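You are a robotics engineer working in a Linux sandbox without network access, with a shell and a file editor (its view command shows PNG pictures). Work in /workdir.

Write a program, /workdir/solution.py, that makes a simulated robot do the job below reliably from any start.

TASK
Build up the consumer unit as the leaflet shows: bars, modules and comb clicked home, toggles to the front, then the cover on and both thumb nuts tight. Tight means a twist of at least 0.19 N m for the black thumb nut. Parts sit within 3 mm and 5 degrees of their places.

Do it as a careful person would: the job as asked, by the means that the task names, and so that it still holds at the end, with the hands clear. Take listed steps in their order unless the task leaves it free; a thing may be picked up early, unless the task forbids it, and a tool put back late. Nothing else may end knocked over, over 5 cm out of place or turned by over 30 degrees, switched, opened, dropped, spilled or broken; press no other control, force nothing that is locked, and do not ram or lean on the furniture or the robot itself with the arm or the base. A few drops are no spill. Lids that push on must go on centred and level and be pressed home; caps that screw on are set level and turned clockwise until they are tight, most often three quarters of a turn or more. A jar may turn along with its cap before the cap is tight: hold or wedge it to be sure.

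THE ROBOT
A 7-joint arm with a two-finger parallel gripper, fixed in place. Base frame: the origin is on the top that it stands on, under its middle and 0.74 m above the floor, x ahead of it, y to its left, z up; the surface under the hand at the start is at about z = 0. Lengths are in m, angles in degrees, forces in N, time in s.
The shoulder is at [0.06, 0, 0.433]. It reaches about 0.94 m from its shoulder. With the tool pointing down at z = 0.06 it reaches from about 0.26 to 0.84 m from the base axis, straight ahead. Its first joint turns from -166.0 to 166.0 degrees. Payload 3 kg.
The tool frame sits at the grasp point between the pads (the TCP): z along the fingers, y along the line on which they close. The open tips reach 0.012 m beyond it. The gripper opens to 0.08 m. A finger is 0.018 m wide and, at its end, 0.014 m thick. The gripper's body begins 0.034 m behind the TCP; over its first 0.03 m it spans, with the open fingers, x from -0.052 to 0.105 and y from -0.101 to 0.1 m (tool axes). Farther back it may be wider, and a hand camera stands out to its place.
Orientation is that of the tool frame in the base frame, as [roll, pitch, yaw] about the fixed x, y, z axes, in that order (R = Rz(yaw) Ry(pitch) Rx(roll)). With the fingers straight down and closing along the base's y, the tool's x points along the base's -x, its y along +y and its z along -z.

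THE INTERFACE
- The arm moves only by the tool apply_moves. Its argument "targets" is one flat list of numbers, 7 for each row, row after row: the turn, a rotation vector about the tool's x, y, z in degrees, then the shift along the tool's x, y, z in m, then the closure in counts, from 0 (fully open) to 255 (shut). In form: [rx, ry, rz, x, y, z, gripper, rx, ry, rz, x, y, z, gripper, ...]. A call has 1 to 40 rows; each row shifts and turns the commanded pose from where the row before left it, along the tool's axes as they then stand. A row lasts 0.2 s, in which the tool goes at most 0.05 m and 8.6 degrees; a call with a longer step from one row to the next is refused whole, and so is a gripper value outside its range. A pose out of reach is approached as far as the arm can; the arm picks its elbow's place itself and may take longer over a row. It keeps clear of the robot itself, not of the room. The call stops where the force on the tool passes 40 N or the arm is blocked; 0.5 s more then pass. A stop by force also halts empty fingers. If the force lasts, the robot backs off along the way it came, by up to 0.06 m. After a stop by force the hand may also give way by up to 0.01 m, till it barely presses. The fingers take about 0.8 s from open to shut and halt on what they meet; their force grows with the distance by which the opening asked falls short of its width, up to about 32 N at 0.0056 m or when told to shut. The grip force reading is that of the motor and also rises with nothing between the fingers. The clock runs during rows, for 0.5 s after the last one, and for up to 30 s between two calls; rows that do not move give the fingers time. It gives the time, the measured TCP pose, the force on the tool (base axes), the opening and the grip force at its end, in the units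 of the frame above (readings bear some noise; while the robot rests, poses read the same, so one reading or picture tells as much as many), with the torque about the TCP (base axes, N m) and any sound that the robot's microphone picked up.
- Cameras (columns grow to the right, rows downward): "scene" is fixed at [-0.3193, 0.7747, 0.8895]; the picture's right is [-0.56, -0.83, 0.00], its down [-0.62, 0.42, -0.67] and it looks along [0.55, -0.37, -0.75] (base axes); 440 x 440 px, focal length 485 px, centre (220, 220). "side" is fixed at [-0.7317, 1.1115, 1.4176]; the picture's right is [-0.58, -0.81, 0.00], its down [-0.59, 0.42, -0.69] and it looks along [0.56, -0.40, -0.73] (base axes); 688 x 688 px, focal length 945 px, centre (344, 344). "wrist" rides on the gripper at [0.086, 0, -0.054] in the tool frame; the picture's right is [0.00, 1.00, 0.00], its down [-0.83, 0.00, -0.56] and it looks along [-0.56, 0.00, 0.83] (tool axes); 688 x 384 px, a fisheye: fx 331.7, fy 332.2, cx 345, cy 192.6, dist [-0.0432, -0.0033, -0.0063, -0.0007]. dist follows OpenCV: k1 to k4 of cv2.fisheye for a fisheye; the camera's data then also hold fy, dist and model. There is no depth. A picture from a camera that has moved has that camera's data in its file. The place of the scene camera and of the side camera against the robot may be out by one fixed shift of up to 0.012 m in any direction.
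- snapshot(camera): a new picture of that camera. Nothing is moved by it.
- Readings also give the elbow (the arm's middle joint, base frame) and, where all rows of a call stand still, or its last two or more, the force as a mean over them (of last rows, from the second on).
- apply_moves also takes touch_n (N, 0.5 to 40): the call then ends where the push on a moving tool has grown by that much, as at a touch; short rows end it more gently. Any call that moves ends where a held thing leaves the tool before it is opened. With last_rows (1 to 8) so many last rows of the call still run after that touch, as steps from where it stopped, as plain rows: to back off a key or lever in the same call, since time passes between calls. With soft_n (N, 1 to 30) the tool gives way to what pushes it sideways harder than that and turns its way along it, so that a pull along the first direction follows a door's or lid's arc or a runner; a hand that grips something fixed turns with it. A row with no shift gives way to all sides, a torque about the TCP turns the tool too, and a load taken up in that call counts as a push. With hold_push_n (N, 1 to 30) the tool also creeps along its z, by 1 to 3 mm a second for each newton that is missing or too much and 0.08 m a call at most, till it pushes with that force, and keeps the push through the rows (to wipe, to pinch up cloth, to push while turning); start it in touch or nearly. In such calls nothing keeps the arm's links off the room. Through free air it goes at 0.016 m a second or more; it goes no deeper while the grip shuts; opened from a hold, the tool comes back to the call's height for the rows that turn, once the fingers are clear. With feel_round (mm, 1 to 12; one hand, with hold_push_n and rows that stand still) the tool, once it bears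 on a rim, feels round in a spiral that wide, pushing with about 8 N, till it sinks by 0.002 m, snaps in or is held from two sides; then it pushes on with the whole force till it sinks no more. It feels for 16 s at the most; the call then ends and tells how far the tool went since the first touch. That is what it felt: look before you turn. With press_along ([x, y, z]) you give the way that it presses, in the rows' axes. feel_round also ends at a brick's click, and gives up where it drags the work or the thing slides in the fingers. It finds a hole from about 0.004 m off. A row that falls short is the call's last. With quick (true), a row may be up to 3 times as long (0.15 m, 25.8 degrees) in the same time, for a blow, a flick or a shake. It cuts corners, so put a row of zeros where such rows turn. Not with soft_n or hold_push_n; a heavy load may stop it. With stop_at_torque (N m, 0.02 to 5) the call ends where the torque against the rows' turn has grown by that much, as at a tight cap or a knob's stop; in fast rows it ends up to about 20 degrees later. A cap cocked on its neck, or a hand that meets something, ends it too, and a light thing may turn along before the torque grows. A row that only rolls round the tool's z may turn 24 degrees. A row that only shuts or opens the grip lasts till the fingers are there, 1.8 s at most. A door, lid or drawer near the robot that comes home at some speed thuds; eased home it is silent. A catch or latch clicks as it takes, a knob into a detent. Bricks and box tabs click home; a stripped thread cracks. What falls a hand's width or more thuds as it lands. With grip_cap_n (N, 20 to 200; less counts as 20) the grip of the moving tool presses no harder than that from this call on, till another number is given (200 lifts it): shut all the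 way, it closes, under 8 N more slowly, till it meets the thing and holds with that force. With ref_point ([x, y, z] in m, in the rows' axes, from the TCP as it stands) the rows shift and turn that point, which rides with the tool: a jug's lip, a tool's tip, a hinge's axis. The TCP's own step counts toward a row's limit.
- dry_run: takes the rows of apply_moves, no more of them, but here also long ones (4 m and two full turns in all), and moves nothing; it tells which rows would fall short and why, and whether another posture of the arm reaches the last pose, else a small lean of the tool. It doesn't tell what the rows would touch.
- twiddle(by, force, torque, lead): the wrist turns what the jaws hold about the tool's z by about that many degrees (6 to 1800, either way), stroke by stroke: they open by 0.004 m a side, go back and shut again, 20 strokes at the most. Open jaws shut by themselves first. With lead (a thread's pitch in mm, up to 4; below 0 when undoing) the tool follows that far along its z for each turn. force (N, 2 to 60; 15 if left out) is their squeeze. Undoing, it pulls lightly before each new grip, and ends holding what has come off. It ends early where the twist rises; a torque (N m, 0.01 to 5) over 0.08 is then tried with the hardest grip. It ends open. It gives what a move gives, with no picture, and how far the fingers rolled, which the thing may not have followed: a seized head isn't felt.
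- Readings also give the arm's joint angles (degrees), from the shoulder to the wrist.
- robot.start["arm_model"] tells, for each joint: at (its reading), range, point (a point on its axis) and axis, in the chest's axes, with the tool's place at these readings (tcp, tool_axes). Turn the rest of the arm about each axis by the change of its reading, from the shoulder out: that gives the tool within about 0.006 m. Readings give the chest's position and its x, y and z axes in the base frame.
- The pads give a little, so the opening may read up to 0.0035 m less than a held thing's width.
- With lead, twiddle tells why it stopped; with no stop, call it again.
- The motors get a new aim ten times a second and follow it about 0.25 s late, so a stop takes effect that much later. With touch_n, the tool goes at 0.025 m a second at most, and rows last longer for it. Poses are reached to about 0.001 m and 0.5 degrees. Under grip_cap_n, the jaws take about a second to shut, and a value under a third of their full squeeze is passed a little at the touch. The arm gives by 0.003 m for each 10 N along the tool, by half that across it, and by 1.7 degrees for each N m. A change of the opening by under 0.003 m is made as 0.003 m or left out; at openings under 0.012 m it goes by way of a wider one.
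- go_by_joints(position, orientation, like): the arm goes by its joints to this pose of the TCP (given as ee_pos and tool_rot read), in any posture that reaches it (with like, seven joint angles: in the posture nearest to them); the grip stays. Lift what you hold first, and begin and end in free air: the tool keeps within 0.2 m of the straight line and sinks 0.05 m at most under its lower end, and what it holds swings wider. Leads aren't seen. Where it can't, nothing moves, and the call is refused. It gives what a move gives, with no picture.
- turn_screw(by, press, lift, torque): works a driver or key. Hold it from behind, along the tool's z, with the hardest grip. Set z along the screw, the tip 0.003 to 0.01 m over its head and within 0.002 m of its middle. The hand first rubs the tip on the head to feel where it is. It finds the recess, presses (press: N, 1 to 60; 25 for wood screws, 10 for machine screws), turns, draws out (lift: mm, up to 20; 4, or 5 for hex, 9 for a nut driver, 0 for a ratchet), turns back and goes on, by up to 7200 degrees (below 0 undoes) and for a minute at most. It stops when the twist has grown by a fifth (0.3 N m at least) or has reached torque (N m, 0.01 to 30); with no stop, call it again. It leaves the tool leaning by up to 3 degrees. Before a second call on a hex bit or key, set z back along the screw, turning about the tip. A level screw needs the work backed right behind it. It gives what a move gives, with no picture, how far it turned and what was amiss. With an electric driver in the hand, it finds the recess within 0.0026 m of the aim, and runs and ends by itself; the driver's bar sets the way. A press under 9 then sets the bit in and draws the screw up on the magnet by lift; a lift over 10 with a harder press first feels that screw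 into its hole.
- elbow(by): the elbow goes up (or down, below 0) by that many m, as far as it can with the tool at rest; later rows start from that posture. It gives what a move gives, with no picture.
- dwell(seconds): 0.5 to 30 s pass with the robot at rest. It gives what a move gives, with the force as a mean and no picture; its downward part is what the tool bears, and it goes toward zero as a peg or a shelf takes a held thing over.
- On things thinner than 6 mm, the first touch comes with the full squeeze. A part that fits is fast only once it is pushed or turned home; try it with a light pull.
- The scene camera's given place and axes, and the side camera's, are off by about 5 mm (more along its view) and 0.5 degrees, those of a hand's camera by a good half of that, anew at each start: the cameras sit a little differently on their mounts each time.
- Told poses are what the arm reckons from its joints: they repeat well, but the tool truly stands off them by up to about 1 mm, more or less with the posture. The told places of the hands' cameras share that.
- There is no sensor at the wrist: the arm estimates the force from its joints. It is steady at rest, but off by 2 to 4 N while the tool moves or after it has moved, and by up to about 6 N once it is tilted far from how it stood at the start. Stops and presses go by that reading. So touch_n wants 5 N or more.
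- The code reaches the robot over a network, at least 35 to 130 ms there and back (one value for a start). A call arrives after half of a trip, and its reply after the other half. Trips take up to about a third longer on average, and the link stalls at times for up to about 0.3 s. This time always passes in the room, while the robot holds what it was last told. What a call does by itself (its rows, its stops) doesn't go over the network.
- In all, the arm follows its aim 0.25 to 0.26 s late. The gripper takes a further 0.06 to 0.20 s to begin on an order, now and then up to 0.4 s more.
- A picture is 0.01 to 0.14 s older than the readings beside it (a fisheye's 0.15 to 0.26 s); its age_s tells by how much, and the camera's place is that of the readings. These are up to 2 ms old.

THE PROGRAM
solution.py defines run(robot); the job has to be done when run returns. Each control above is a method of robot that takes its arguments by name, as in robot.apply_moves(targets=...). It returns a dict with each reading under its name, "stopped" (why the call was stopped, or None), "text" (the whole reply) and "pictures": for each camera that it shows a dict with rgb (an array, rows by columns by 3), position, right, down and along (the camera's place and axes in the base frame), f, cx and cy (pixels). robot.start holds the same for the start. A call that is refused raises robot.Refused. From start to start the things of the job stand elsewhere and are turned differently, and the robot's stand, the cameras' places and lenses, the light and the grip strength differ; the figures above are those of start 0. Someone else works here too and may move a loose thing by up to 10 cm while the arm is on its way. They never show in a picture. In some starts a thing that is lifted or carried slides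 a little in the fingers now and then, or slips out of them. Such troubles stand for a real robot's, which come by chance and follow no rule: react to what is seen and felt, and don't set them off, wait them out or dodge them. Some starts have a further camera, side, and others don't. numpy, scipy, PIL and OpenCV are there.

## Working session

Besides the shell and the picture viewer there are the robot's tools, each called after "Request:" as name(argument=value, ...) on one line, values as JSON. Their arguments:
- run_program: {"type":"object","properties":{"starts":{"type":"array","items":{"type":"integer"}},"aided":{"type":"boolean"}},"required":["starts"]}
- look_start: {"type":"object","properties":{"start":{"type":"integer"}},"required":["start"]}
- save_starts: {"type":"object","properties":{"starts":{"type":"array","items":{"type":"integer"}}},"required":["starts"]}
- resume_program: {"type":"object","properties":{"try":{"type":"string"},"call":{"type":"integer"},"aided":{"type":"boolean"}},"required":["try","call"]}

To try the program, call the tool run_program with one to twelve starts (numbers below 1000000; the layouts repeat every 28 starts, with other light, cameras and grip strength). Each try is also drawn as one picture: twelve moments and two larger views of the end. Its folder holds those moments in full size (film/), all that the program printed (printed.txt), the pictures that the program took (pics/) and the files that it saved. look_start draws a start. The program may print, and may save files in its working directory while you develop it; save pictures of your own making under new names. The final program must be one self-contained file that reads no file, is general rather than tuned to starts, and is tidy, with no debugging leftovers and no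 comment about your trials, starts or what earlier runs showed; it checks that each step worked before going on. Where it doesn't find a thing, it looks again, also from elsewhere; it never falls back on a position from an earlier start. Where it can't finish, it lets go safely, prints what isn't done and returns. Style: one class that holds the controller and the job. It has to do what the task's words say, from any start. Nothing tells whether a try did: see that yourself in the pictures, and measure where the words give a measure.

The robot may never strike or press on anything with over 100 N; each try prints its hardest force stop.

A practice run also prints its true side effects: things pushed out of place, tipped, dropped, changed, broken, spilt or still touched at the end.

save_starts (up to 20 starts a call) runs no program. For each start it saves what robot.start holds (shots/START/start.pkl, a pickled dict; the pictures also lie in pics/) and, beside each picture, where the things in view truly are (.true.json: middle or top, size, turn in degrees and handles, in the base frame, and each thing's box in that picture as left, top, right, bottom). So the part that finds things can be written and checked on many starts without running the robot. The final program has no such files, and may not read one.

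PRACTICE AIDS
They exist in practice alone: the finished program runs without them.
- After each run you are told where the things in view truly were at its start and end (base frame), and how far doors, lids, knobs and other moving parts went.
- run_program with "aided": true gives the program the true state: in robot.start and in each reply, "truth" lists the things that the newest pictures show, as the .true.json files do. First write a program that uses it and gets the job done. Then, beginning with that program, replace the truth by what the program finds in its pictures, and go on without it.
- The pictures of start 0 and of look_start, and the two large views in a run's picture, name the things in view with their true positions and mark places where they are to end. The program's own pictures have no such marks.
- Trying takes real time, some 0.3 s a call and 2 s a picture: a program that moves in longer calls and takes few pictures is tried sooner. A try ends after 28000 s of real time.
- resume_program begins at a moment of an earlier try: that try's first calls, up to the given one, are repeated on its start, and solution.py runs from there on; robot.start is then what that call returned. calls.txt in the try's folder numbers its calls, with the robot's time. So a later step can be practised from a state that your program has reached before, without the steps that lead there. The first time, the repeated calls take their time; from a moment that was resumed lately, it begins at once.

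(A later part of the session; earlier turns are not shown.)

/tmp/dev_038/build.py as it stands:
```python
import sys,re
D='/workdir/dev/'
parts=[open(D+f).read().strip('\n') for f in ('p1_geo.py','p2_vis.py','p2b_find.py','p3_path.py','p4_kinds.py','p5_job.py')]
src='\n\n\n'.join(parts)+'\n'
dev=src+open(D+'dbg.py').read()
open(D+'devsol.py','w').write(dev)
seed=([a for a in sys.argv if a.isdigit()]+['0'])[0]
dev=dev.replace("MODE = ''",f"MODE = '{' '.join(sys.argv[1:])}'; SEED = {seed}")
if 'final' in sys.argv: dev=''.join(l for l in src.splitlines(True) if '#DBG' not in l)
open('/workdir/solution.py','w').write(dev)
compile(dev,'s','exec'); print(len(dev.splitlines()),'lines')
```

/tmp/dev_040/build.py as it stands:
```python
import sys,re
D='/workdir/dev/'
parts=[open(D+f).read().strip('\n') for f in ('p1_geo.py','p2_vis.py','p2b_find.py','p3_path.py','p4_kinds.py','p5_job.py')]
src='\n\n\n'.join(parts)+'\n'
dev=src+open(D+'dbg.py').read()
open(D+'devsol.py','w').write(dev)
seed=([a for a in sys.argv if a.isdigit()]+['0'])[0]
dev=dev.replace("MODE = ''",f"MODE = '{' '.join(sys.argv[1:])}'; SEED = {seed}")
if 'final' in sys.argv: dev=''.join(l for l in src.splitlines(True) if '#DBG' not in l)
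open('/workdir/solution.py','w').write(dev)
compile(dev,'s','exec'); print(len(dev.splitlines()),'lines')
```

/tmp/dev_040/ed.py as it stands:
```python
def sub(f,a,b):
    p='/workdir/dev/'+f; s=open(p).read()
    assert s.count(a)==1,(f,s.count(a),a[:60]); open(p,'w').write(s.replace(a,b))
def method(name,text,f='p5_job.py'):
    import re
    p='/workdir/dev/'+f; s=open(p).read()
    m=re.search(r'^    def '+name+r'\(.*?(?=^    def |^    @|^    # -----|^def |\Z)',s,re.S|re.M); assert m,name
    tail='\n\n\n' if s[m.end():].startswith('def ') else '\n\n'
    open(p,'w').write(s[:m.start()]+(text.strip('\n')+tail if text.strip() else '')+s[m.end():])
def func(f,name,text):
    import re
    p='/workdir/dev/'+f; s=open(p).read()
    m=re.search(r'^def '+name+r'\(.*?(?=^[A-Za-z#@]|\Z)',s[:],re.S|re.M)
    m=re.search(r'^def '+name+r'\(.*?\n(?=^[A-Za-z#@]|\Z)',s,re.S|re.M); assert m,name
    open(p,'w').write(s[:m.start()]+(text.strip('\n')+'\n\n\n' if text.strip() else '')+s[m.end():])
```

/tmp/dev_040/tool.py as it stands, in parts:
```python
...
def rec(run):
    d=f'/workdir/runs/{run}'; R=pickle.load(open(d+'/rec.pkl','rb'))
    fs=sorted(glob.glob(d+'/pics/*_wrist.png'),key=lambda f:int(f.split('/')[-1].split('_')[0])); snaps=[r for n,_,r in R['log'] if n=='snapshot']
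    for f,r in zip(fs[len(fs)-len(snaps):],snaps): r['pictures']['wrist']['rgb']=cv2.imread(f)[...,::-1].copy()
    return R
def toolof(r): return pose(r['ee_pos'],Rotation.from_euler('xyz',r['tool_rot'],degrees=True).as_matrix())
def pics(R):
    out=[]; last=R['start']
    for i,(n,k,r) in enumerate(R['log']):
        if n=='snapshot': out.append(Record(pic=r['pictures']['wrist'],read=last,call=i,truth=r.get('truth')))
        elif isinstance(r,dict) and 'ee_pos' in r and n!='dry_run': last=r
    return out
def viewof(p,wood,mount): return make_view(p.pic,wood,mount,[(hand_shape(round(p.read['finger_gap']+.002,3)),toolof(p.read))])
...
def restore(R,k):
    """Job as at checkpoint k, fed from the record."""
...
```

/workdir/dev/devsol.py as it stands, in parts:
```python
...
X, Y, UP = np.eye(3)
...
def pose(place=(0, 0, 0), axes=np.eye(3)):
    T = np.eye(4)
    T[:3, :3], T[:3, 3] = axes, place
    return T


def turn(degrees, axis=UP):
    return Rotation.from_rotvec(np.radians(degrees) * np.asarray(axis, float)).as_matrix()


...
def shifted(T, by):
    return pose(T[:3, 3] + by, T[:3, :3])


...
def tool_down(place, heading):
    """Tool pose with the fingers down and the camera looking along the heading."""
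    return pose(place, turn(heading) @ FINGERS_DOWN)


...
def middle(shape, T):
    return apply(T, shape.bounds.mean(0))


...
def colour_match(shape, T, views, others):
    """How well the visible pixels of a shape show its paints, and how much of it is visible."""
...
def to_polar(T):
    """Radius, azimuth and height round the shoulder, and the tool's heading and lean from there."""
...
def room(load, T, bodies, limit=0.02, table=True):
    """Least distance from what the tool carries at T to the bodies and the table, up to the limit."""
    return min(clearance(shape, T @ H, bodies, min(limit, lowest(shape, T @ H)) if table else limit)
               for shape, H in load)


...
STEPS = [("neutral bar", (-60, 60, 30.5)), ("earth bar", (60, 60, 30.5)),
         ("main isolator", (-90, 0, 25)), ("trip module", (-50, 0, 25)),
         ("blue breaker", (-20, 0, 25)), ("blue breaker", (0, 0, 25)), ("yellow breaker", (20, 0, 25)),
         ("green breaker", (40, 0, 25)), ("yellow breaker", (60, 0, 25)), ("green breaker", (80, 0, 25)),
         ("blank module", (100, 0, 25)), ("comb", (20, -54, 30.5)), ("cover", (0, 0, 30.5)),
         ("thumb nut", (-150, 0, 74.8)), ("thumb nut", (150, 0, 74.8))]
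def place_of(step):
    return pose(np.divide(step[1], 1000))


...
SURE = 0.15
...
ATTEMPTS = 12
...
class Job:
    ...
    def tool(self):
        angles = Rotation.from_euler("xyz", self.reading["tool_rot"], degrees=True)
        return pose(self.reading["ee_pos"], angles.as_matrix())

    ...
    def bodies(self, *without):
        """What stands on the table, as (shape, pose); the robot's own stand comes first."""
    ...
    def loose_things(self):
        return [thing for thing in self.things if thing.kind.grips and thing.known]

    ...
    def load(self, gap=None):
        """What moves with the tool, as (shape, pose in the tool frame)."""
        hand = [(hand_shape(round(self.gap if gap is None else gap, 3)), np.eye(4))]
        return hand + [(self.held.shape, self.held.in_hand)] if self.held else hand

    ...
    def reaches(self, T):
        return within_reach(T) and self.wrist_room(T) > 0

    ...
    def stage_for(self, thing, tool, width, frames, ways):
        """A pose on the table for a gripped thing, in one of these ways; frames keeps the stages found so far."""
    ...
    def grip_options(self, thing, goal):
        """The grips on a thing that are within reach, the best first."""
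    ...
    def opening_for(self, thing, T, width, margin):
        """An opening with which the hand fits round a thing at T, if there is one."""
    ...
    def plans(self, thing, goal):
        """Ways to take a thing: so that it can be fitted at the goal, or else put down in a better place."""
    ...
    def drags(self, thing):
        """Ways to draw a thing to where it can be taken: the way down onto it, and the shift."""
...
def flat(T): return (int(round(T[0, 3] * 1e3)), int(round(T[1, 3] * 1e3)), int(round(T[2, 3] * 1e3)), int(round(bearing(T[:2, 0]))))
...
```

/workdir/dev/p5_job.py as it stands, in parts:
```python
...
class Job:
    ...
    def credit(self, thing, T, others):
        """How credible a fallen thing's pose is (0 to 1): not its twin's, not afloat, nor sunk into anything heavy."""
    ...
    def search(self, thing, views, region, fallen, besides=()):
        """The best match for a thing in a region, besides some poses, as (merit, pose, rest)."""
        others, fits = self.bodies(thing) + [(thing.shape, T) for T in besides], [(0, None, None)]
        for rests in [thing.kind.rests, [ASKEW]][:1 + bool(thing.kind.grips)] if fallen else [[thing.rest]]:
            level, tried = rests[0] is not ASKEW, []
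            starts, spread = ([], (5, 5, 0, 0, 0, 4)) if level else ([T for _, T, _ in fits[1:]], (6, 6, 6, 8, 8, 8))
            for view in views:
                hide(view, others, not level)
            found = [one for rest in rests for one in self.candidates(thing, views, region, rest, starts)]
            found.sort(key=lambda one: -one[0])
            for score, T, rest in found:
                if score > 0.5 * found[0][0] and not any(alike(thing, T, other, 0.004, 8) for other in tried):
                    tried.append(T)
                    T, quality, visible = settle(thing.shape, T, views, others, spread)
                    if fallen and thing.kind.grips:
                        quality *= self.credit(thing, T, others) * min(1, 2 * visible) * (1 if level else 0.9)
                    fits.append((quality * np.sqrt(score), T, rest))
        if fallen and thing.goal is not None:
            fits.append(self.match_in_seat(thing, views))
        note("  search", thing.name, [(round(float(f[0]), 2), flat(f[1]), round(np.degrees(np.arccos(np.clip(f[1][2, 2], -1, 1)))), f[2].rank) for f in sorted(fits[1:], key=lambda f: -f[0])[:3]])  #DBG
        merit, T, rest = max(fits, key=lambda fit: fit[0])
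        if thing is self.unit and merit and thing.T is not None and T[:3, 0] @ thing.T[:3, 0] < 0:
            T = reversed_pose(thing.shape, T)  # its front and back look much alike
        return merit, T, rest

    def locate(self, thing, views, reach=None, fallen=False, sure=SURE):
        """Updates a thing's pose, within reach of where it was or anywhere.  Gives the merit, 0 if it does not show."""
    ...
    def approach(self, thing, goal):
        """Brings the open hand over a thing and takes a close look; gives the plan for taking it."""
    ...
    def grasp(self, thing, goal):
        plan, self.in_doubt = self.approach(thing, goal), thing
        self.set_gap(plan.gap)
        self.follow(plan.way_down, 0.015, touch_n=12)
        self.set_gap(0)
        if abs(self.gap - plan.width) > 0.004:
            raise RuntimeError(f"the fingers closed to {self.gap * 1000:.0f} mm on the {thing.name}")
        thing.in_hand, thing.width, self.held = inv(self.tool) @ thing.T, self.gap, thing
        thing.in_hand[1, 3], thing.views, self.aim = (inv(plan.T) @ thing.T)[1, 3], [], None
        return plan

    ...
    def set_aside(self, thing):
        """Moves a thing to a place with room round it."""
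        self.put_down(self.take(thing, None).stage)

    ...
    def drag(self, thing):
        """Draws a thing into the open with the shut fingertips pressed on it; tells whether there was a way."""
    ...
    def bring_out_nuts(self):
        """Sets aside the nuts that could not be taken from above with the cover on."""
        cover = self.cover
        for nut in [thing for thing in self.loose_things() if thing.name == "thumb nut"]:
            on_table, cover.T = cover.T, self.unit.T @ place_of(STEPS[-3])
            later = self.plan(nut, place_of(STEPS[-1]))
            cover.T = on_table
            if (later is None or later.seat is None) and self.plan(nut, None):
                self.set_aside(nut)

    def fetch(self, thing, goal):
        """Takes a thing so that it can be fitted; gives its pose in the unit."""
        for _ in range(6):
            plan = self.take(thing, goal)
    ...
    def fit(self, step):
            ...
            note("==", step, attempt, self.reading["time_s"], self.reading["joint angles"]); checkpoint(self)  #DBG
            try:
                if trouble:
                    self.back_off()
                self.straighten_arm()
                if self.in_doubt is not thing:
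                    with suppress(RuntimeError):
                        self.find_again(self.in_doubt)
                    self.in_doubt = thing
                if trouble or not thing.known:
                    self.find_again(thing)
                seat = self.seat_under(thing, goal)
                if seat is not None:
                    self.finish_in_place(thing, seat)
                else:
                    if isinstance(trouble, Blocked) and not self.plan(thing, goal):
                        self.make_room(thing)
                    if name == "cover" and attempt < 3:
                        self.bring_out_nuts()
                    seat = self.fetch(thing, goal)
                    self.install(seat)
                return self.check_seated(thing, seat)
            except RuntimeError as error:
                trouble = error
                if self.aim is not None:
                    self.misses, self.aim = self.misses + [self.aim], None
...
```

View /workdir/v/m.png

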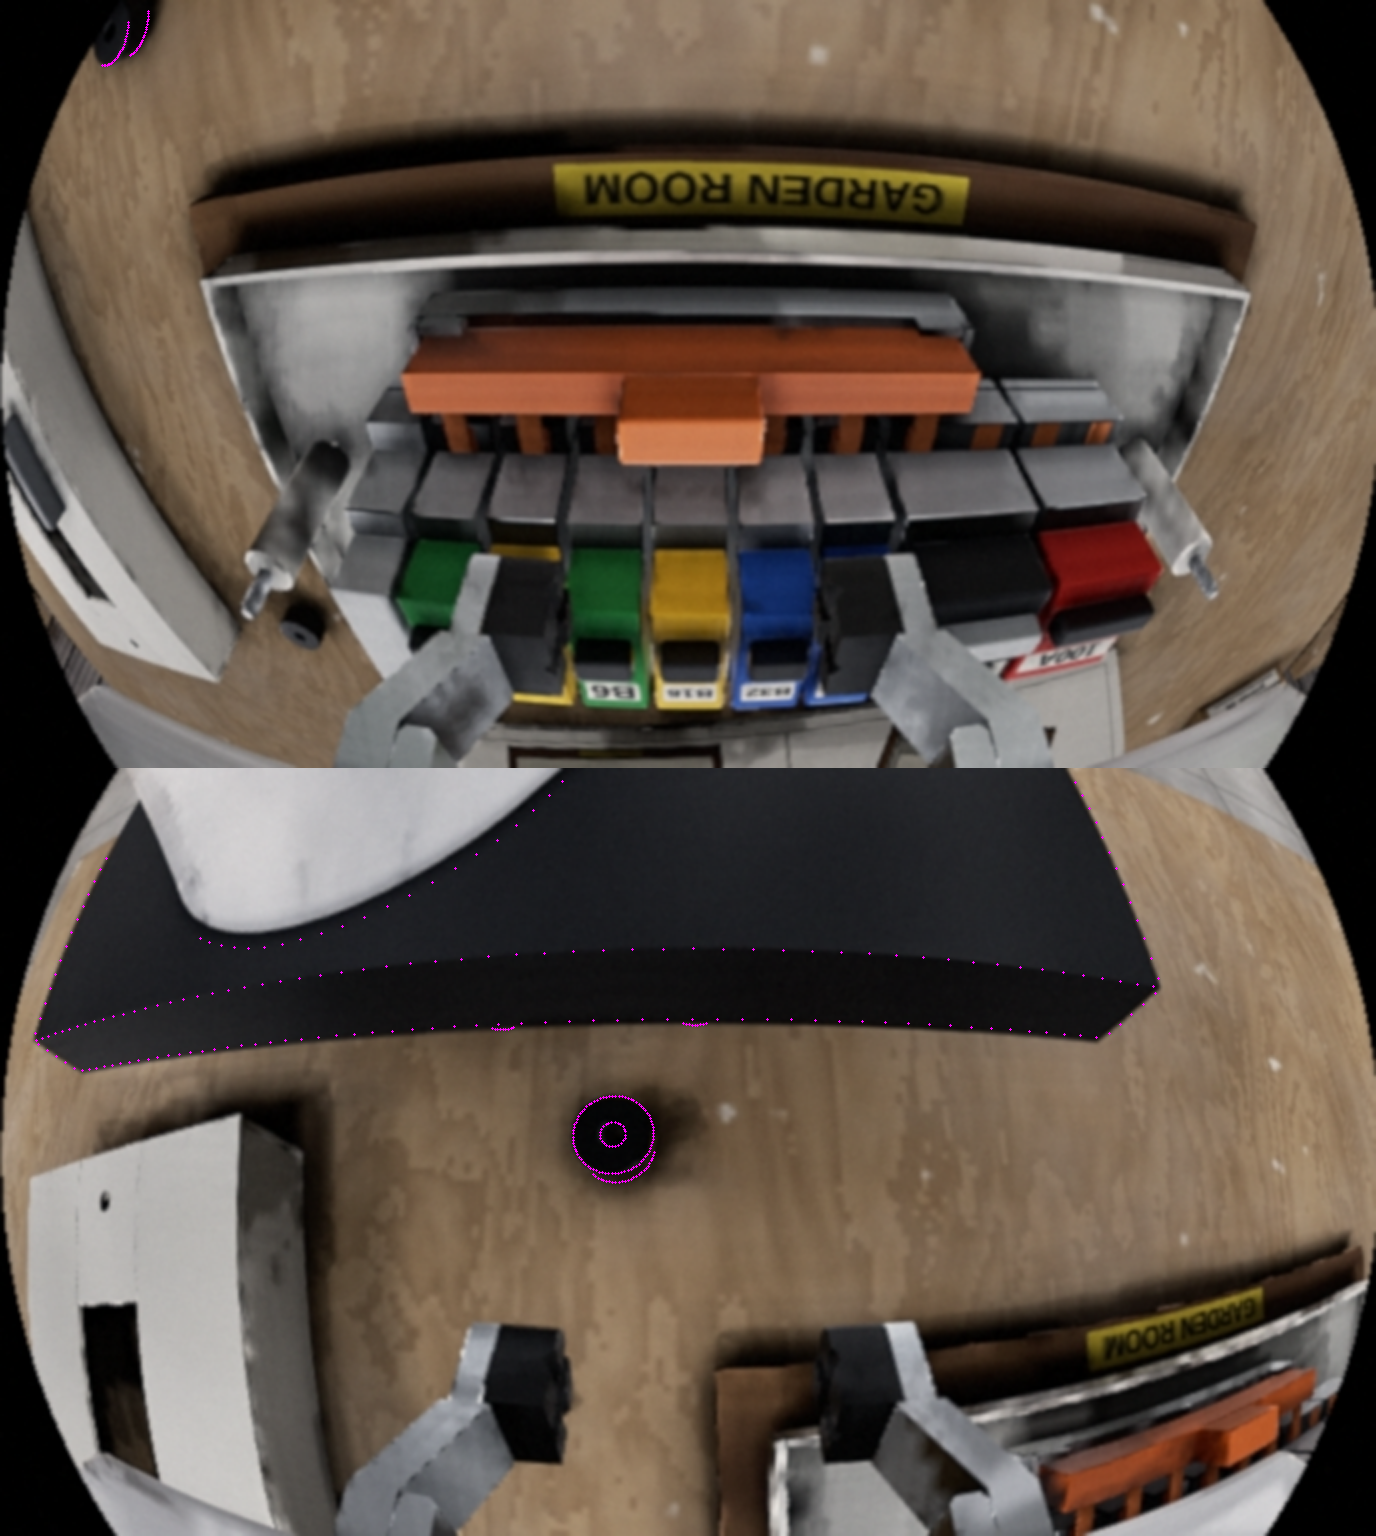

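```bash
cd /workdir && grep -n "DRAG_LEANS =\|^SURE\|^ATTEMPTS" -A1 dev/p*.py; cat > /tmp/t2.py <<'E'
import os
exec(open('/workdir/dev/tool.py').read())
os.environ.pop('ECHO')
import time
note=lambda *a,**k:None
for run in sys.argv[1:]:
    R=rec(run); P=pics(R)
    # visible share of each loose thing in the close looks of each step
    for k,st in enumerate(R['states']):
        job=restore(R,k); end=R['states'][k+1]['call'] if k+1<len(R['states']) else 10**9
        p=[p for p in P if st['call']<=p.call<end][:1]
        if not p: continue
        v=viewof(p[0],job.wood,job.mount); out=[]
        ths=sorted(job.loose_things(),key=lambda t:norm((middle(t.shape,t.T)-toolof(p[0].read)[:3,3])[:2]))[:1]
        for t in ths: out.append((t.name,round(colour_match(t.shape,t.T,[v],job.bodies(t))[1],2)))
        print(out,end=' ')
    print()
E
python3 /tmp/t2.py 044_start1001 044_start4012 044_start102 049_start20011 2>&1 | tail -8
cat > /tmp/t3.py <<'E'
exec(open('/workdir/dev/tool.py').read())
import time
R=rec('049_start13375')
job=restore(R,len(R['states'])-2)
print([(t.name,flat(t.T)) for t in job.things])
nut=job.things[-1]
job.can_follow=lambda p:True
o=job.grip_options(nut,place_of(STEPS[-1])); print(len(o))
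res=[]
for x in o:
    h=job.load(x.width+.006)
    a=room(h,x.T,job.bodies(nut)[1:],0.02,False); b=room(h,shifted(x.T,.012*X),job.bodies()[:1],0.02,False)
    res.append((min(a,b),a,b,to_polar(x.T).round(2)))
for r in sorted(res,key=lambda r:-r[0])[:8]: print(np.round(r[1:3],4),r[3])
t=time.time(); print(len(list(islice(job.drags(nut),20))),time.time()-t)
DRAG_LEANS=[(r,p) for p in (20,30,40,50) for r in (0,15,-15,30,-30)]
t=time.time(); d=list(islice(job.drags(nut),20)); print(len(d),time.time()-t)
for w,s in d[:8]: print(to_polar(w[-1]).round(2),s.round(3))
E
python3 /tmp/t3.py 2>&1 | tail -22
```

```text
dev/p4_kinds.py:137:DRAG_LEANS = [(0, 0), (0, 15), (0, -15), (12, 0), (-12, 0), (0, 30), (0, -30)]
dev/p4_kinds.py-138-TRAVEL_HEIGHT = 0.11
dev/p4_kinds.py:139:SURE = 0.15
dev/p4_kinds.py-140-TIGHT = 0.3
dev/p4_kinds.py:141:ATTEMPTS = 12
dev/p4_kinds.py-142-
[('neutral bar', np.float64(1.0))] [('earth bar', np.float64(1.0))] [('main isolator', np.float64(1.0))] [('trip module', np.float64(1.0))] [('blue breaker', np.float64(1.0))] [('blue breaker', np.float64(1.0))] [('yellow breaker', np.float64(1.0))] [('green breaker', np.float64(1.0))] [('yellow breaker', np.float64(1.0))] [('green breaker', np.float64(1.0))] [('blank module', np.float64(1.0))] [('comb', np.float64(1.0))] [('thumb nut', np.float64(1.0))] [('thumb nut', np.float64(1.0))] [('thumb nut', np.float64(1.0))] 
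[('neutral bar', np.float64(1.0))] [('earth bar', np.float64(1.0))] [('main isolator', np.float64(1.0))] [('trip module', np.float64(1.0))] [('blue breaker', np.float64(1.0))] [('blue breaker', np.float64(1.0))] [('yellow breaker', np.float64(1.0))] [('green breaker', np.float64(1.0))] [('yellow breaker', np.float64(1.0))] [('green breaker', np.float64(1.0))] [('blank module', np.float64(1.0))] [('comb', np.float64(0.94))] [('thumb nut', np.float64(1.0))] [('thumb nut', np.float64(1.0))] [('thumb nut', np.float64(1.0))] 
[('neutral bar', np.float64(1.0))] [('earth bar', np.float64(1.0))] [('main isolator', np.float64(1.0))] [('trip module', np.float64(1.0))] [('blue breaker', np.float64(1.0))] [('blue breaker', np.float64(1.0))] [('yellow breaker', np.float64(1.0))] [('green breaker', np.float64(1.0))] [('yellow breaker', np.float64(1.0))] [('green breaker', np.float64(1.0))] [('blank module', np.float64(1.0))] [('comb', np.float64(1.0))] [('thumb nut', np.float64(1.0))] [('thumb nut', np.float64(1.0))] [('thumb nut', np.float64(1.0))] 
[('neutral bar', np.float64(1.0))] [('earth bar', np.float64(1.0))] [('main isolator', np.float64(1.0))] [('trip module', np.float64(1.0))] [('blue breaker', np.float64(1.0))] [('blue breaker', np.float64(1.0))] [('yellow breaker', np.float64(1.0))] [('green breaker', np.float64(1.0))] [('yellow breaker', np.float64(1.0))] [('green breaker', np.float64(1.0))] [('blank module', np.float64(1.0))] [('comb', np.float64(0.93))] [('thumb nut', np.float64(1.0))] [('thumb nut', np.float64(1.0))] [('thumb nut', np.float64(1.0))] [('thumb nut', np.float64(1.0))] 
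[('unit', (324, 292, 0, -88)), ('leaflet', (521, 334, 2, -80)), ('thumb nut', (158, 75, 0, 0))]
1100
[-0.  0.] [  0.13  36.38   0.02 -36.38  23.73  32.2 ]
[ 0.01 -0.  ] [  0.13  36.57   0.02 143.43  17.88  24.09]
[ 0.01 -0.  ] [  0.13  36.57   0.02 143.43  17.88  24.09]
[-0. -0.] [  0.13  36.71   0.02 -21.71  14.8   37.16]
[ 0.01 -0.  ] [  0.13  36.47   0.02 -36.47  20.81  28.14]
[-0. -0.] [  0.13  36.38   0.02 -36.38  23.73  32.2 ]
[ 0.01 -0.  ] [  0.12  36.68   0.02 143.32  14.93  20.05]
[-0.    0.01] [  0.13  36.29   0.02 -36.29  26.64  36.27]
0 1.8341901302337646
0 2.6460838317871094
```

```bash
cd /workdir && cat > /tmp/t3.py <<'E'
exec(open('/workdir/dev/tool.py').read())
import time
R=rec('049_start13375')
job=restore(R,len(R['states'])-2)
nut=job.things[-1]
job.can_follow=lambda p:True
o=job.grip_options(nut,place_of(STEPS[-1])); print(len(o))
res=[]
for x in o:
    h=job.load(x.width+.006)
    a=room(h,x.T,job.bodies(nut)[1:],0.02,False); b=room(h,shifted(x.T,.012*X),job.bodies()[:1],0.02,False); c=room(h,x.T,job.bodies()[:1],0.02,False)
    res.append((min(a,b),a*1e3,b*1e3,c*1e3,to_polar(x.T).round(3)*[1e3,1,1e3,1,1,1],x.cost))
for r in sorted(res,key=lambda r:-r[0])[:14]: print(np.round(r[1:4],1),r[4],round(r[5],1))
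hand,bodies=job.load(0),job.bodies(nut); res=[]
for roll,pitch,heading in product(range(-40,41,10),range(-60,61,10),range(0,360,20)):
    T = tool_down(middle(nut.shape, nut.T), heading) @ pose(axes=turn(1, [roll, pitch, 0]))
    while room(hand, T, [(nut.shape, nut.T)]) < 0: T = shifted(T, 0.002 * UP)
    if job.reaches(T): res.append((room(hand,T,bodies,.02)*1e3,roll,pitch,heading,T[2,3]*1e3,room(hand,T,bodies[:1],.02,False)*1e3))
for r in sorted(res,key=lambda r:-r[0])[:14]: print(np.round(r,1))
E
python3 /tmp/t3.py 2>&1 | tail -32
```

```text
1100
[-1.2  1.2 -0.8] [126.    36.38  25.   -36.38  23.73  32.2 ] 8.1
[ 8.3 -1.6 -7.9] [125.    36.58  19.   143.43  17.88  24.09] 16.9
[ 12.3  -1.6 -11.4] [125.    36.58  23.   143.43  17.88  24.09] 17.4
[-1.6 -0.1 -5.5] [126.    36.72  25.   -21.71  14.8   37.16] 8.1
[ 6.3 -2.6 -6.1] [125.    36.48  25.   -36.48  20.81  28.14] 16.9
[-3.2 -1.9 -4.1] [126.    36.38  21.   -36.38  23.73  32.2 ] 7.9
[ 13.   -3.3 -10.7] [125.    36.68  17.   143.32  14.93  20.05] 17.2
[-3.4  7.6  1.6] [126.    36.29  25.   -36.29  26.64  36.27] 7.4
[-3.5  1.9 -3.7] [126.    36.29  17.   -36.29  26.64  36.27] 7.0
[-4.   4.7 -2.4] [126.    36.29  21.   -36.29  26.64  36.27] 7.2
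[ -0.9  -4.1 -11.4] [125.    36.36  19.   128.64  23.43  18.73] 17.3
[-4.2 -2.6 -7.5] [125.    36.23  25.   -51.23  27.29  21.92] 17.3
[  6.4  -4.3 -13.4] [126.    36.77  25.   -21.77  12.98  32.5 ] 9.1
[-4.5 -2.6 -5.5] [126.    36.72  21.   -21.71  14.8   37.16] 7.7
[  1.8   0.  -50.  180.   56.    9.3]
[  1.8 -10.  -50.  180.   58.    7. ]
[  1.8  10.  -50.  180.   58.    6.8]
[  1.5  20.  -50.  180.   60.    4.2]
[  1.4 -40.   20.   60.   46.    2.7]
[  1.2 -40.   50.   20.   56.    3.1]
[  1.2 -40.   50.   40.   56.    2.9]
[  1.2  30.  -50.  180.   62.    1.6]
[  1.  -40.   40.   40.   52.    5.7]
[  0.9 -30.   60.    0.   46.    0.9]
[  0.3 -40.   30.   60.   48.    2.8]
[  0.2  40.  -50.  180.   64.    0.5]
[  0.1 -30.   50.   20.   40.    2.9]
[-0.2 10.  30.   0.  34.  -0.2]
```

```bash
cd /workdir && python3 - <<'E'
exec(open('dev/ed.py').read())
sub('p5_job.py','''                    if fallen and thing.kind.grips:
                        quality *= self.credit(thing, T, others) * min(1, 2 * visible) * (1 if level else 0.9)
''','''                    if thing.kind.grips:
                        note("   half hidden", thing.name, flat(T), round(visible, 2), round(quality, 2)) if visible < 0.5 and quality > 0.3 and not fallen else 0  #DBG
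                        quality *= min(1, 2 * visible)
                    if thing.kind.grips and fallen:
                        quality *= self.credit(thing, T, others) * (1 if level else 0.9)
''')
sub('p5_job.py','''        plan, self.in_doubt = self.approach(thing, goal), thing
''','''        self.in_doubt = thing
        plan = self.approach(thing, goal)
''')
sub('p5_job.py','''                self.set_aside(nut)

''','''                self.set_aside(nut)
            elif later is None:
                self.drag(nut)

''')
sub('p5_job.py','attempt < 3:','attempt < ATTEMPTS / 2:')
E
python3 dev/build.py; cat > /tmp/t2.py <<'E'
import os
exec(open('/workdir/dev/tool.py').read())
for run in sys.argv[1:]:
    R=rec(run); P=pics(R)
    for k,st in enumerate(R['states']):
        job=restore(R,k); end=R['states'][k+1]['call'] if k+1<len(R['states']) else 10**9
        if len(job.things)!=5: continue
        for p in [p for p in P if st['call']<=p.call<end and p.read['finger_gap']>.02]:
            v=viewof(p,job.wood,job.mount); t=job.cover
            if norm((middle(t.shape,t.T)-toolof(p.read)[:3,3])[:2])<.1: print(run,'cover',round(colour_match(t.shape,t.T,[v],job.bodies(t))[1],2))
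R=rec('049_start13375'); P=pics(R)
job=restore(R,[i for i,s in enumerate(R['states']) if s['call']>=363][0])
print(job.locate(job.things[-1],[viewof(P[78],job.wood,job.mount)],0.06,sure=2*SURE))
E
python3 /tmp/t2.py 044_start1001 044_start4012 044_start102 044_start7005 049_start20011 2>&1 | tail -20
```

```text
1931 lines
044_start1001 cover 0.64
044_start4012 cover 0.63
044_start102 cover 0.65
044_start7005 cover 0.64
049_start20011 cover 0.98
049_start20011 cover 0.64
   half hidden thumb nut (102, 101, 0, -126) 0.03 0.54
   half hidden thumb nut (102, 32, 0, -23) 0.04 0.46
  search thumb nut [(0.26, (158, 75, 0, -100), 0, 0), (0.24, (158, 75, 0, -1), 0, 0), (0.03, (102, 32, 0, -23), 0, 0)]
0
```

Request:
run_program(starts=[13375,21019,22419,23819])

```text
start 13375: the program ran to its end; ended at 1229 s after 517 calls; force stops 0; side effects: none; picture: runs/050_start13375/film.png
truly, at the start (base frame, m): consumer unit middle [0.325, 0.295, 0.045], turned -88.0 degrees; white front cover middle [0.339, -0.102, 0.031], turned 9.0 degrees; main isolator middle [0.353, 0.543, 0.037], turned -83.0 degrees; trip module middle [0.348, 0.619, 0.037], turned -79.0 degrees; blue breaker middle [0.108, 0.441, 0.037], turned -102.0 degrees; blue breaker middle [0.194, 0.684, 0.037], turned -92.0 degrees; yellow breaker middle [0.219, 0.559, 0.037], turned -108.0 degrees; green breaker middle [0.165, 0.622, 0.037], turned -74.0 degrees; yellow breaker middle [0.232, 0.733, 0.037], turned -71.0 degrees; green breaker middle [0.481, 0.667, 0.037], turned -112.0 degrees; blank module middle [0.394, 0.739, 0.033], turned -71.0 degrees; blue neutral bar middle [0.137, 0.357, 0.013], turned -83.0 degrees; green earth bar middle [0.182, 0.381, 0.013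], turned -95.0 degrees; orange busbar comb middle [0.174, 0.209, 0.02], turned -88.0 degrees; black thumb nut middle [0.158, 0.075, 0.008], turned -120.0 degrees; black thumb nut middle [0.459, 0.073, 0.008], turned -81.0 degrees
truly, at the end (base frame, m): consumer unit middle [0.324, 0.293, 0.045], turned -88.0 degrees; white front cover middle [0.324, 0.293, 0.062], turned 92.0 degrees; main isolator middle [0.321, 0.383, 0.062], turned -88.0 degrees; trip module middle [0.322, 0.343, 0.062], turned -88.0 degrees; blue breaker middle [0.324, 0.313, 0.062], turned -88.0 degrees; blue breaker middle [0.324, 0.293, 0.062], turned -88.0 degrees; yellow breaker middle [0.325, 0.273, 0.062], turned -88.0 degrees; green breaker middle [0.326, 0.253, 0.062], turned -88.0 degrees; yellow breaker middle [0.326, 0.233, 0.062], turned -88.0 degrees; green breaker middle [0.327, 0.213, 0.062], turned -88.0 degrees; blank module middle [0.328, 0.193, 0.058], turned -88.0 degrees; blue neutral bar middle [0.382, 0.355, 0.043], turned -88.0 degrees; green earth bar middle [0.386, 0.235, 0.043], turned -88.0 degrees; orange busbar comb middle [0.278, 0.271, 0.05], turned -88.0 degrees; black thumb nut middle [0.329, 0.143, 0.083], turned -70.0 degrees; black thumb nut middle [0.319, 0.443, 0.083], turned -105.0 degrees
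The consumer unit is built up.
time 1228.7 calls 517 cpu 157 MB 360

start 21019: the program ran to its end; ended at 1383 s after 588 calls; force stops 0; side effects: none; picture: runs/050_start21019/film.png
truly, at the start (base frame, m): consumer unit middle [0.325, 0.295, 0.045], turned -88.0 degrees; white front cover middle [0.339, -0.102, 0.031], turned 9.0 degrees; main isolator middle [0.353, 0.543, 0.037], turned -83.0 degrees; trip module middle [0.348, 0.619, 0.037], turned -79.0 degrees; blue breaker middle [0.108, 0.441, 0.037], turned -102.0 degrees; blue breaker middle [0.194, 0.684, 0.037], turned -92.0 degrees; yellow breaker middle [0.219, 0.559, 0.037], turned -108.0 degrees; green breaker middle [0.165, 0.622, 0.037], turned -74.0 degrees; yellow breaker middle [0.232, 0.733, 0.037], turned -71.0 degrees; green breaker middle [0.481, 0.667, 0.037], turned -112.0 degrees; blank module middle [0.394, 0.739, 0.033], turned -71.0 degrees; blue neutral bar middle [0.137, 0.357, 0.013], turned -83.0 degrees; green earth bar middle [0.182, 0.381, 0.013], turned -95.0 degrees; orange busbar comb middle [0.174, 0.209, 0.02], turned -88.0 degrees; black thumb nut middle [0.158, 0.075, 0.008], turned -120.0 degrees; black thumb nut middle [0.459, 0.073, 0.008], turned -81.0 degrees
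truly, at the end (base frame, m): consumer unit middle [0.325, 0.294, 0.045], turned -88.0 degrees; white front cover middle [0.326, 0.294, 0.062], turned 92.0 degrees; main isolator middle [0.321, 0.385, 0.062], turned -88.0 degrees; trip module middle [0.323, 0.345, 0.062], turned -88.0 degrees; blue breaker middle [0.324, 0.314, 0.062], turned -88.0 degrees; blue breaker middle [0.325, 0.295, 0.062], turned -88.0 degrees; yellow breaker middle [0.326, 0.275, 0.062], turned -88.0 degrees; green breaker middle [0.327, 0.255, 0.062], turned -88.0 degrees; yellow breaker middle [0.327, 0.234, 0.062], turned -88.0 degrees; green breaker middle [0.328, 0.215, 0.062], turned -88.0 degrees; blank module middle [0.329, 0.195, 0.058], turned -88.0 degrees; blue neutral bar middle [0.382, 0.357, 0.043], turned -88.0 degrees; green earth bar middle [0.387, 0.237, 0.043], turned -88.0 degrees; orange busbar comb middle [0.279, 0.273, 0.05], turned -88.0 degrees; black thumb nut middle [0.33, 0.145, 0.083], turned -74.0 degrees; black thumb nut middle [0.319, 0.444, 0.083], turned -103.0 degrees
The consumer unit is built up.
time 1382.7 calls 588 cpu 217 MB 492

start 22419: the program ran to its end; ended at 1242 s after 522 calls; force stops 0; side effects: none; picture: runs/050_start22419/film.png
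truly, at the start (base frame, m): consumer unit middle [0.325, 0.295, 0.045], turned -88.0 degrees; white front cover middle [0.339, -0.102, 0.031], turned 9.0 degrees; main isolator middle [0.353, 0.543, 0.037], turned -83.0 degrees; trip module middle [0.348, 0.619, 0.037], turned -79.0 degrees; blue breaker middle [0.108, 0.441, 0.037], turned -102.0 degrees; blue breaker middle [0.194, 0.683, 0.037], turned -92.0 degrees; yellow breaker middle [0.219, 0.559, 0.037], turned -108.0 degrees; green breaker middle [0.165, 0.622, 0.037], turned -74.0 degrees; yellow breaker middle [0.232, 0.733, 0.037], turned -71.0 degrees; green breaker middle [0.481, 0.667, 0.037], turned -112.0 degrees; blank module middle [0.395, 0.739, 0.033], turned -72.0 degrees; blue neutral bar middle [0.137, 0.357, 0.013], turned -83.0 degrees; green earth bar middle [0.182, 0.381, 0.013], turned -95.0 degrees; orange busbar comb middle [0.174, 0.209, 0.02], turned -88.0 degrees; black thumb nut middle [0.158, 0.075, 0.008], turned -120.0 degrees; black thumb nut middle [0.459, 0.073, 0.008], turned -81.0 degrees
truly, at the end (base frame, m): consumer unit middle [0.324, 0.294, 0.045], turned -88.0 degrees; white front cover middle [0.325, 0.295, 0.062], turned 92.0 degrees; main isolator middle [0.321, 0.385, 0.062], turned -88.0 degrees; trip module middle [0.322, 0.345, 0.062], turned -88.0 degrees; blue breaker middle [0.324, 0.314, 0.062], turned -88.0 degrees; blue breaker middle [0.324, 0.294, 0.062], turned -88.0 degrees; yellow breaker middle [0.325, 0.274, 0.062], turned -88.0 degrees; green breaker middle [0.326, 0.254, 0.062], turned -88.0 degrees; yellow breaker middle [0.327, 0.234, 0.062], turned -88.0 degrees; green breaker middle [0.327, 0.214, 0.062], turned -88.0 degrees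; blank module middle [0.328, 0.194, 0.058], turned -88.0 degrees; blue neutral bar middle [0.382, 0.356, 0.043], turned -88.0 degrees; green earth bar middle [0.386, 0.237, 0.043], turned -88.0 degrees; orange busbar comb middle [0.278, 0.273, 0.05], turned -88.0 degrees; black thumb nut middle [0.329, 0.144, 0.083], turned -67.0 degrees; black thumb nut middle [0.319, 0.444, 0.083], turned -104.0 degrees
The consumer unit is built up.
time 1241.7 calls 522 cpu 157 MB 365

start 23819: the program ran to its end; ended at 1747 s after 670 calls; force stops 0; side effects: none; picture: runs/050_start23819/film.png
truly, at the start (base frame, m): consumer unit middle [0.325, 0.295, 0.045], turned -88.0 degrees; white front cover middle [0.339, -0.102, 0.031], turned 9.0 degrees; main isolator middle [0.353, 0.543, 0.037], turned -83.0 degrees; trip module middle [0.348, 0.619, 0.037], turned -79.0 degrees; blue breaker middle [0.108, 0.441, 0.037], turned -102.0 degrees; blue breaker middle [0.194, 0.683, 0.037], turned -92.0 degrees; yellow breaker middle [0.219, 0.559, 0.037], turned -108.0 degrees; green breaker middle [0.165, 0.622, 0.037], turned -74.0 degrees; yellow breaker middle [0.232, 0.733, 0.037], turned -71.0 degrees; green breaker middle [0.481, 0.667, 0.037], turned -112.0 degrees; blank module middle [0.395, 0.739, 0.033], turned -72.0 degrees; blue neutral bar middle [0.137, 0.357, 0.013], turned -83.0 degrees; green earth bar middle [0.182, 0.381, 0.013], turned -95.0 degrees; orange busbar comb middle [0.174, 0.209, 0.02], turned -88.0 degrees; black thumb nut middle [0.158, 0.075, 0.008], turned -120.0 degrees; black thumb nut middle [0.459, 0.073, 0.008], turned -81.0 degrees
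truly, at the end (base frame, m): consumer unit middle [0.324, 0.294, 0.045], turned -88.0 degrees; white front cover middle [0.325, 0.294, 0.062], turned 92.0 degrees; main isolator middle [0.321, 0.385, 0.062], turned -88.0 degrees; trip module middle [0.322, 0.345, 0.062], turned -88.0 degrees; blue breaker middle [0.324, 0.314, 0.062], turned -88.0 degrees; blue breaker middle [0.324, 0.294, 0.062], turned -88.0 degrees; yellow breaker middle [0.325, 0.274, 0.062], turned -88.0 degrees; green breaker middle [0.326, 0.254, 0.062], turned -88.0 degrees; yellow breaker middle [0.327, 0.234, 0.062], turned -88.0 degrees; green breaker middle [0.327, 0.214, 0.062], turned -88.0 degrees; blank module middle [0.328, 0.194, 0.058], turned -88.0 degrees; blue neutral bar middle [0.382, 0.356, 0.043], turned -88.0 degrees; green earth bar middle [0.386, 0.236, 0.043], turned -88.0 degrees; orange busbar comb middle [0.278, 0.273, 0.05], turned -88.0 degrees; black thumb nut middle [0.158, 0.075, 0.008], turned -120.0 degrees; black thumb nut middle [0.318, 0.444, 0.083], turned -105.0 degrees
Setback: the hand cannot get at the thumb nut.
Setback: the hand cannot get at the thumb nut.
Setback: the hand cannot get at the thumb nut.
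Setback: the hand cannot get at the thumb nut.
Setback: the hand cannot get at the thumb nut.
Setback: the hand cannot get at the thumb nut.
Setback: the hand cannot get at the thumb nut.
Setback: the hand cannot get at the thumb nut.
Setback: the hand cannot get at the thumb nut.
Setback: the hand cannot get at the thumb nut.
Setback: the hand cannot get at the thumb nut.
Setback: the hand cannot get at the thumb nut.
Setback: the hand cannot get at the thumb nut.
Stopped: the thumb nut could not be fitted. Not fitted: thumb nut.
time 1746.7 calls 670 cpu 566 MB 396
```

```bash
cd /workdir; awk "/== \('cover'/{f=1} f" runs/050_start23819/notes.txt | grep -v "pic \|in hand\|error \[\|  unit \[\|half hid" | sed 's/; another posture of the arm reaches the last pose//; s/the arm would meet the robot.s body/body/' | cut -c1-170 | head -44; for r in 21019 22419 13375; do echo == $r; awk "/== \('cover'/{f=1} /== \('thumb/{f=0} f" runs/050_start$r/notes.txt | grep "plan thumb nut [5-9]\|dry:" | sed 's/; another posture of the arm reaches the last pose//; s/the arm would meet the robot.s body/body/' | cut -c1-150 | tail -4; done
```

```text
== ('cover', (0, 0, 30.5)) 0 643.4 [65.5, 18.0, -4.5, 159.9, 37.4, 3.5, 21.8]
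   call 373 cpu 105
   dry: would fall short: row 12 (row 12: body; short by 0.016 m and 0.0 degrees)
   dry: would fall short: row 12 (row 12: body; short by 0.016 m and 0.0 degrees)
   dry: would fall short: row 12 (row 12: body; short by 0.016 m and 0.0 degrees)
   dry: would fall short: row 12 (row 12: body; short by 0.016 m and 0.0 degrees)
  plan thumb nut 6.67 [  0.13  36.3    0.02 -36.3   29.6   40.3 ] 0.041 (130, 360, 0, 92) [ 0.  0. 20.] [ 0.  0. 20.]
  plan thumb nut 6.67 [  0.13  36.3    0.02 -36.3   29.6   40.3 ] 0.041 (130, 360, 0, 92) [ 0.  0. 20.] [ 0.  0. 20.]
  search thumb nut [(0.41, (158, 76, 0, 27), 0, 0), (0.07, (200, 52, 0, 3), 0, 0), (0.03, (119, 37, 0, -149), 0, 0)]
   dry: would fall short: row 2, 4 (row 2: body; short by 0.004 m and 0.0 degrees)
  plan thumb nut 5.79 [  0.13  36.81   0.02 -36.81  29.96  40.03] 0.041 (130, 360, 0, 92) [29.69 -4.27  3.  ] [29.69 -4.27  3.  ]
  search thumb nut [(0.24, (159, 76, 0, -17), 0, 0), (0.24, (159, 76, 0, 101), 0, 0), (0.06, (103, 33, 0, -24), 0, 0)]
  search unit [(0.53, (325, 295, 0, -88), 0, 0), (0.12, (364, 296, 0, -88), 0, 0)]
  search thumb nut [(0.42, (157, 75, 16, -33), 180, 2), (0.4, (157, 74, 18, -42), 169, 3), (0.39, (157, 75, 18, -32), 175, 3)]
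SETBACK the hand cannot get at the thumb nut
== ('cover', (0, 0, 30.5)) 1 686.1 [53.0, -21.0, -20.4, 159.7, -11.3, 40.3, -161.6]
   call 400 cpu 137
  search unit [(0.53, (325, 295, 0, -88), 0, 0), (0.12, (364, 296, 0, -88), 0, 0)]
  search thumb nut [(0.51, (157, 75, 16, -31), 180, 2), (0.5, (160, 76, 0, -5), 0, 0), (0.48, (157, 74, 19, -135), 170, 3)]
  search cover [(0.76, (340, -102, 0, -171), 0, 0), (0.68, (340, -102, 0, -171), 0, 3), (0.66, (340, -102, 0, 9), 0, 3)]
  plan cover -0.34 [  0.33 -28.57   0.06  37.44   0.    -0.  ] 0.027 seat [ 0.  0. 20.] [ 0.  0. 20.]
  plan thumb nut -0.27 [ 0.41 10.43  0.01 79.57 -0.   -0.  ] 0.041 seat [ 0.  0. 20.] [ 0.  0. 20.]
  plan cover -0.34 [  0.33 -28.57   0.06  37.44   0.    -0.  ] 0.027 seat [ 0.  0. 20.] [ 0.  0. 20.]
  search cover [(0.78, (340, -102, 0, 9), 0, 0), (0.7, (339, -102, 0, 9), 0, 3), (0.69, (339, -102, 0, 9), 0, 3)]
  plan cover -1.34 [  0.33 -28.53   0.06  37.37   0.    -0.  ] 0.027 seat [ 0.  0. 20.] [ 0.  0. 20.]
   lowered [-0.32 -0.65  0.43  0.02  0.06 -0.03] [2.5, -2.9, -1.2] None
   lowered [-0.4   0.06  0.43  0.12  0.06 -0.03] [0.4, -4.1, -0.4] None
   seated [-0.55 -0.44  0.54  0.01 -0.08  0.03] 0.8
== ('thumb nut', (-150, 0, 74.8)) 0 866.3 [31.9, 19.9, 8.4, 147.5, -11.9, 13.0, -40.4]
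   call 453 cpu 196
  plan thumb nut -0.27 [ 0.41 10.43  0.01 79.57 -0.   -0.  ] 0.041 seat [ 0.  0. 20.] [ 0.  0. 20.]
  search thumb nut [(0.51, (460, 73, 0, 9), 0, 0), (0.05, (397, 122, 0, -153), 0, 0), (0.03, (422, 107, 0, -109), 0, 0)]
  plan thumb nut -1.27 [ 0.41 10.39  0.01 79.61  0.    0.  ] 0.041 seat [ 0.  0. 20.] [ 0.  0. 20.]
   lowered [ 0.38 -1.   14.04 -0.38  0.13  0.03] [-0.9, -2.2, 2.2] None
   stopped: stopped in row 6: it sank and bears again, or is held from two sides; the commanded pose is now the measured o [0.1, -0.9, 0.9]
   felt [-0.52 -1.84  7.14 -0.28 -0.17  0.02] stopped in row 6: it sank and bears again, or is held from two sides; the commanded pose is now the measured one [0.1, -0.9,
   rolled 142.0005478062121 [  -1.59    0.59    6.15    0.04    4.71 -141.9 ] None [0.7, -7.6, 5.3]
   twiddle None 900.0 [-0.98 -0.75 15.86] [-90.91   0.1    0.1 ] 0.0393 [68.6, 34.8, -6.7, 130.0, 14.6, 16.0, 80.2]
   twiddle None 900.0 [-0.88 -0.65 16.76] [-91.11   0.79  -0.32] 0.0395 [66.1, 34.5, -4.6, 130.3, 13.1, 15.3, 81.0]
   twiddle the twist at the wrist rose to the torque asked for 234.0 [-0.68  0.05 17.06] [22.17 -0.13  0.05] 0.0393 [43.4, 35.6, 12.8, 129.3, -25.7, 17.5, -3.4]
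   twiddle the twist at the wrist rose to the torque asked for 2.0 [-0.58 -0.85 18.66] [88.23 -0.2   0.01] 0.0382 [29.8, 38.4, 24.4, 127.7, -43.5, 22.1, -57.3]
   seated [-0.62  0.16 -0.67 -0.21  0.18  0.  ] 0.73
== ('thumb nut', (150, 0, 74.8)) 0 1082.8 [26.8, 30.6, 28.9, 131.3, -34.9, 25.5, -51.3]
   call 487 cpu 199
== 21019
   dry: would fall short: row 8, 10 (row 8: body; short by 0.004 m and 0.0 degrees)
  plan thumb nut 5.74 [  0.13  36.18   0.02 -36.18  29.51  40.36] 0.041 (130, 360, 0, 92) [29.64 -4.6   3.  ] [29.64 -4.6   3.  ]
   dry: would fall short: row 4 (row 4: body; short by 0.004 m and 0.0 degrees)
  plan thumb nut 5.76 [  0.13  36.25   0.02 -36.25  29.57  40.32] 0.041 (130, 360, 0, 92) [29.65 -4.56  3.  ] [29.65 -4.56  3.  ]
== 22419
   dry: would fall short: row 11, 13 (row 11: body; short by 0.006 m and 0.0 degrees)
  plan thumb nut 5.76 [  0.13  36.21   0.02 -36.21  29.53  40.34] 0.041 (130, 360, 0, 92) [29.65 -4.59  3.  ] [29.65 -4.59  3.  ]
   dry: would fall short: row 2, 4 (row 2: body; short by 0.004 m and 0.0 degrees)
  plan thumb nut 5.76 [  0.13  36.18   0.02 -36.18  29.52  40.36] 0.041 (130, 360, 0, 92) [29.65 -4.6   3.  ] [29.65 -4.6   3.  ]
== 13375
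   dry: would fall short: row 11, 13 (row 11: body; short by 0.008 m and 0.0 degrees)
  plan thumb nut 5.81 [  0.13  36.41   0.02 -36.41  29.67  40.24] 0.041 (130, 360, 0, 92) [29.66 -4.48  3.  ] [29.66 -4.48  3.  ]
   dry: would fall short: row 2, 4 (row 2: body; short by 0.005 m and 0.0 degrees)
  plan thumb nut 5.81 [  0.13  36.39   0.02 -36.39  29.67  40.25] 0.041 (130, 360, 0, 92) [29.66 -4.49  3.  ] [29.66 -4.49  3.  ]
```

```bash
cd /workdir && cat > /tmp/t4.py <<'E'
exec(open('/workdir/dev/tool.py').read())
R=rec('050_start23819')
job=restore(R,[i for i,s in enumerate(R['states']) if s['call']>=400][0])
job.can_follow=lambda p:True
print([(t.name,flat(t.T),t.rest.rank) for t in job.things])
nut=[t for t in job.things if t.name=='thumb nut' and t.T[0,3]<.2][0]
for case in range(3):
    if case==1: nut.T=pose([.1585,.076,0])@nut.rest.T
    if case==2: nut.rest=nut.kind.rests[0]; nut.T=pose([.157,.075,0])
    o=job.grip_options(nut,None); print(len(o),len(list(islice(job.plans(nut,None),60))))
    res=[]
    for x in o:
        h=job.load(x.width+.006)
        a=room(h,x.T,job.bodies(nut)[1:],0.02,False); b=room(h,shifted(x.T,.012*X),job.bodies()[:1],0.02,False); c=room(h,x.T,job.bodies()[:1],0.02,False)
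        res.append((min(a,b),a*1e3,b*1e3,c*1e3,to_polar(x.T).round(3)*[1e3,1,1e3,1,1,1],x.cost,job.opening_for(nut,x.T,x.width,.003),x))
    for r in sorted(res,key=lambda r:-r[0])[:5]:
        x=r[7]; print(np.round(r[1:4],1),r[4],round(r[5],1),r[6],[(w[0].rank,w[2]) for w in x.ways],bool(job.stage_for(nut,inv(inv(x.T)@nut.T),x.width,{},x.ways)))
E
python3 /tmp/t4.py 2>&1 | tail -22
```

```text
[('unit', (325, 295, 0, -88), 0), ('cover', (340, -102, 0, -171), 0), ('leaflet', (522, 337, 2, -80), 0), ('thumb nut', (157, 75, 16, -138), 2), ('thumb nut', (460, 74, 0, 0), 0)]
706 0
[8.  9.8 0.8] [125.    36.56  20.   -39.48  31.79  38.59] 10.8 0.041 [(1, 16)] False
[10.   3.6 -2.4] [125.    36.65  21.   -39.57  28.66  34.69] 11.3 0.041 [(1, 16)] False
[ 3.  8. -1.] [126.    36.95  20.   -24.87  21.02  45.37] 10.9 0.041 [(1, 16)] False
[ 8.5  1.8 -2.4] [126.    37.    21.   -24.92  18.96  40.81] 10.9 0.041 [(1, 16)] False
[ 1.8  1.  -3.3] [125.    36.36  21.   -54.28  36.53  26.27] 11.7 None [(1, 16)] False
726 0
[11.9 11.6  2.4] [127.    36.6   20.   -36.6   29.81  40.14] 10.7 0.041 [(1, 16)] False
[13.5  5.2 -2.3] [127.    36.68  21.   -36.68  26.88  36.09] 11.1 0.041 [(1, 16)] False
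[ 2.9  8.7 -0.2] [128.    36.99  20.   -21.99  18.72  46.36] 10.8 None [(1, 16)] False
[ 3.4  2.7 -2.4] [127.    36.38  21.   -51.38  35.16  28.09] 11.5 0.041 [(1, 16)] False
[ 8.1  2.5 -2.4] [128.    37.04  21.   -22.04  16.89  41.71] 10.9 0.041 [(1, 16)] False
1100 46
[11.9 13.   3.9] [126.    36.64  24.   -36.64  29.84  40.12] 6.9 0.041 [(0, 0)] True
[11.1 10.5  1.3] [126.    36.64  20.   -36.64  29.84  40.12] 6.8 0.041 [(0, 0)] True
[10.4 20.  10.8] [126.    36.57  25.   -36.57  32.77  44.17] 7.0 0.041 [(0, 0)] True
[ 7.  10.   2.1] [126.    37.04  24.   -22.04  18.76  46.35] 7.0 0.041 [(0, 0)] True
[13.3  6.9  1.6] [125.    36.72  25.   -36.72  26.91  36.07] 7.4 0.041 [(0, 0)] True
```

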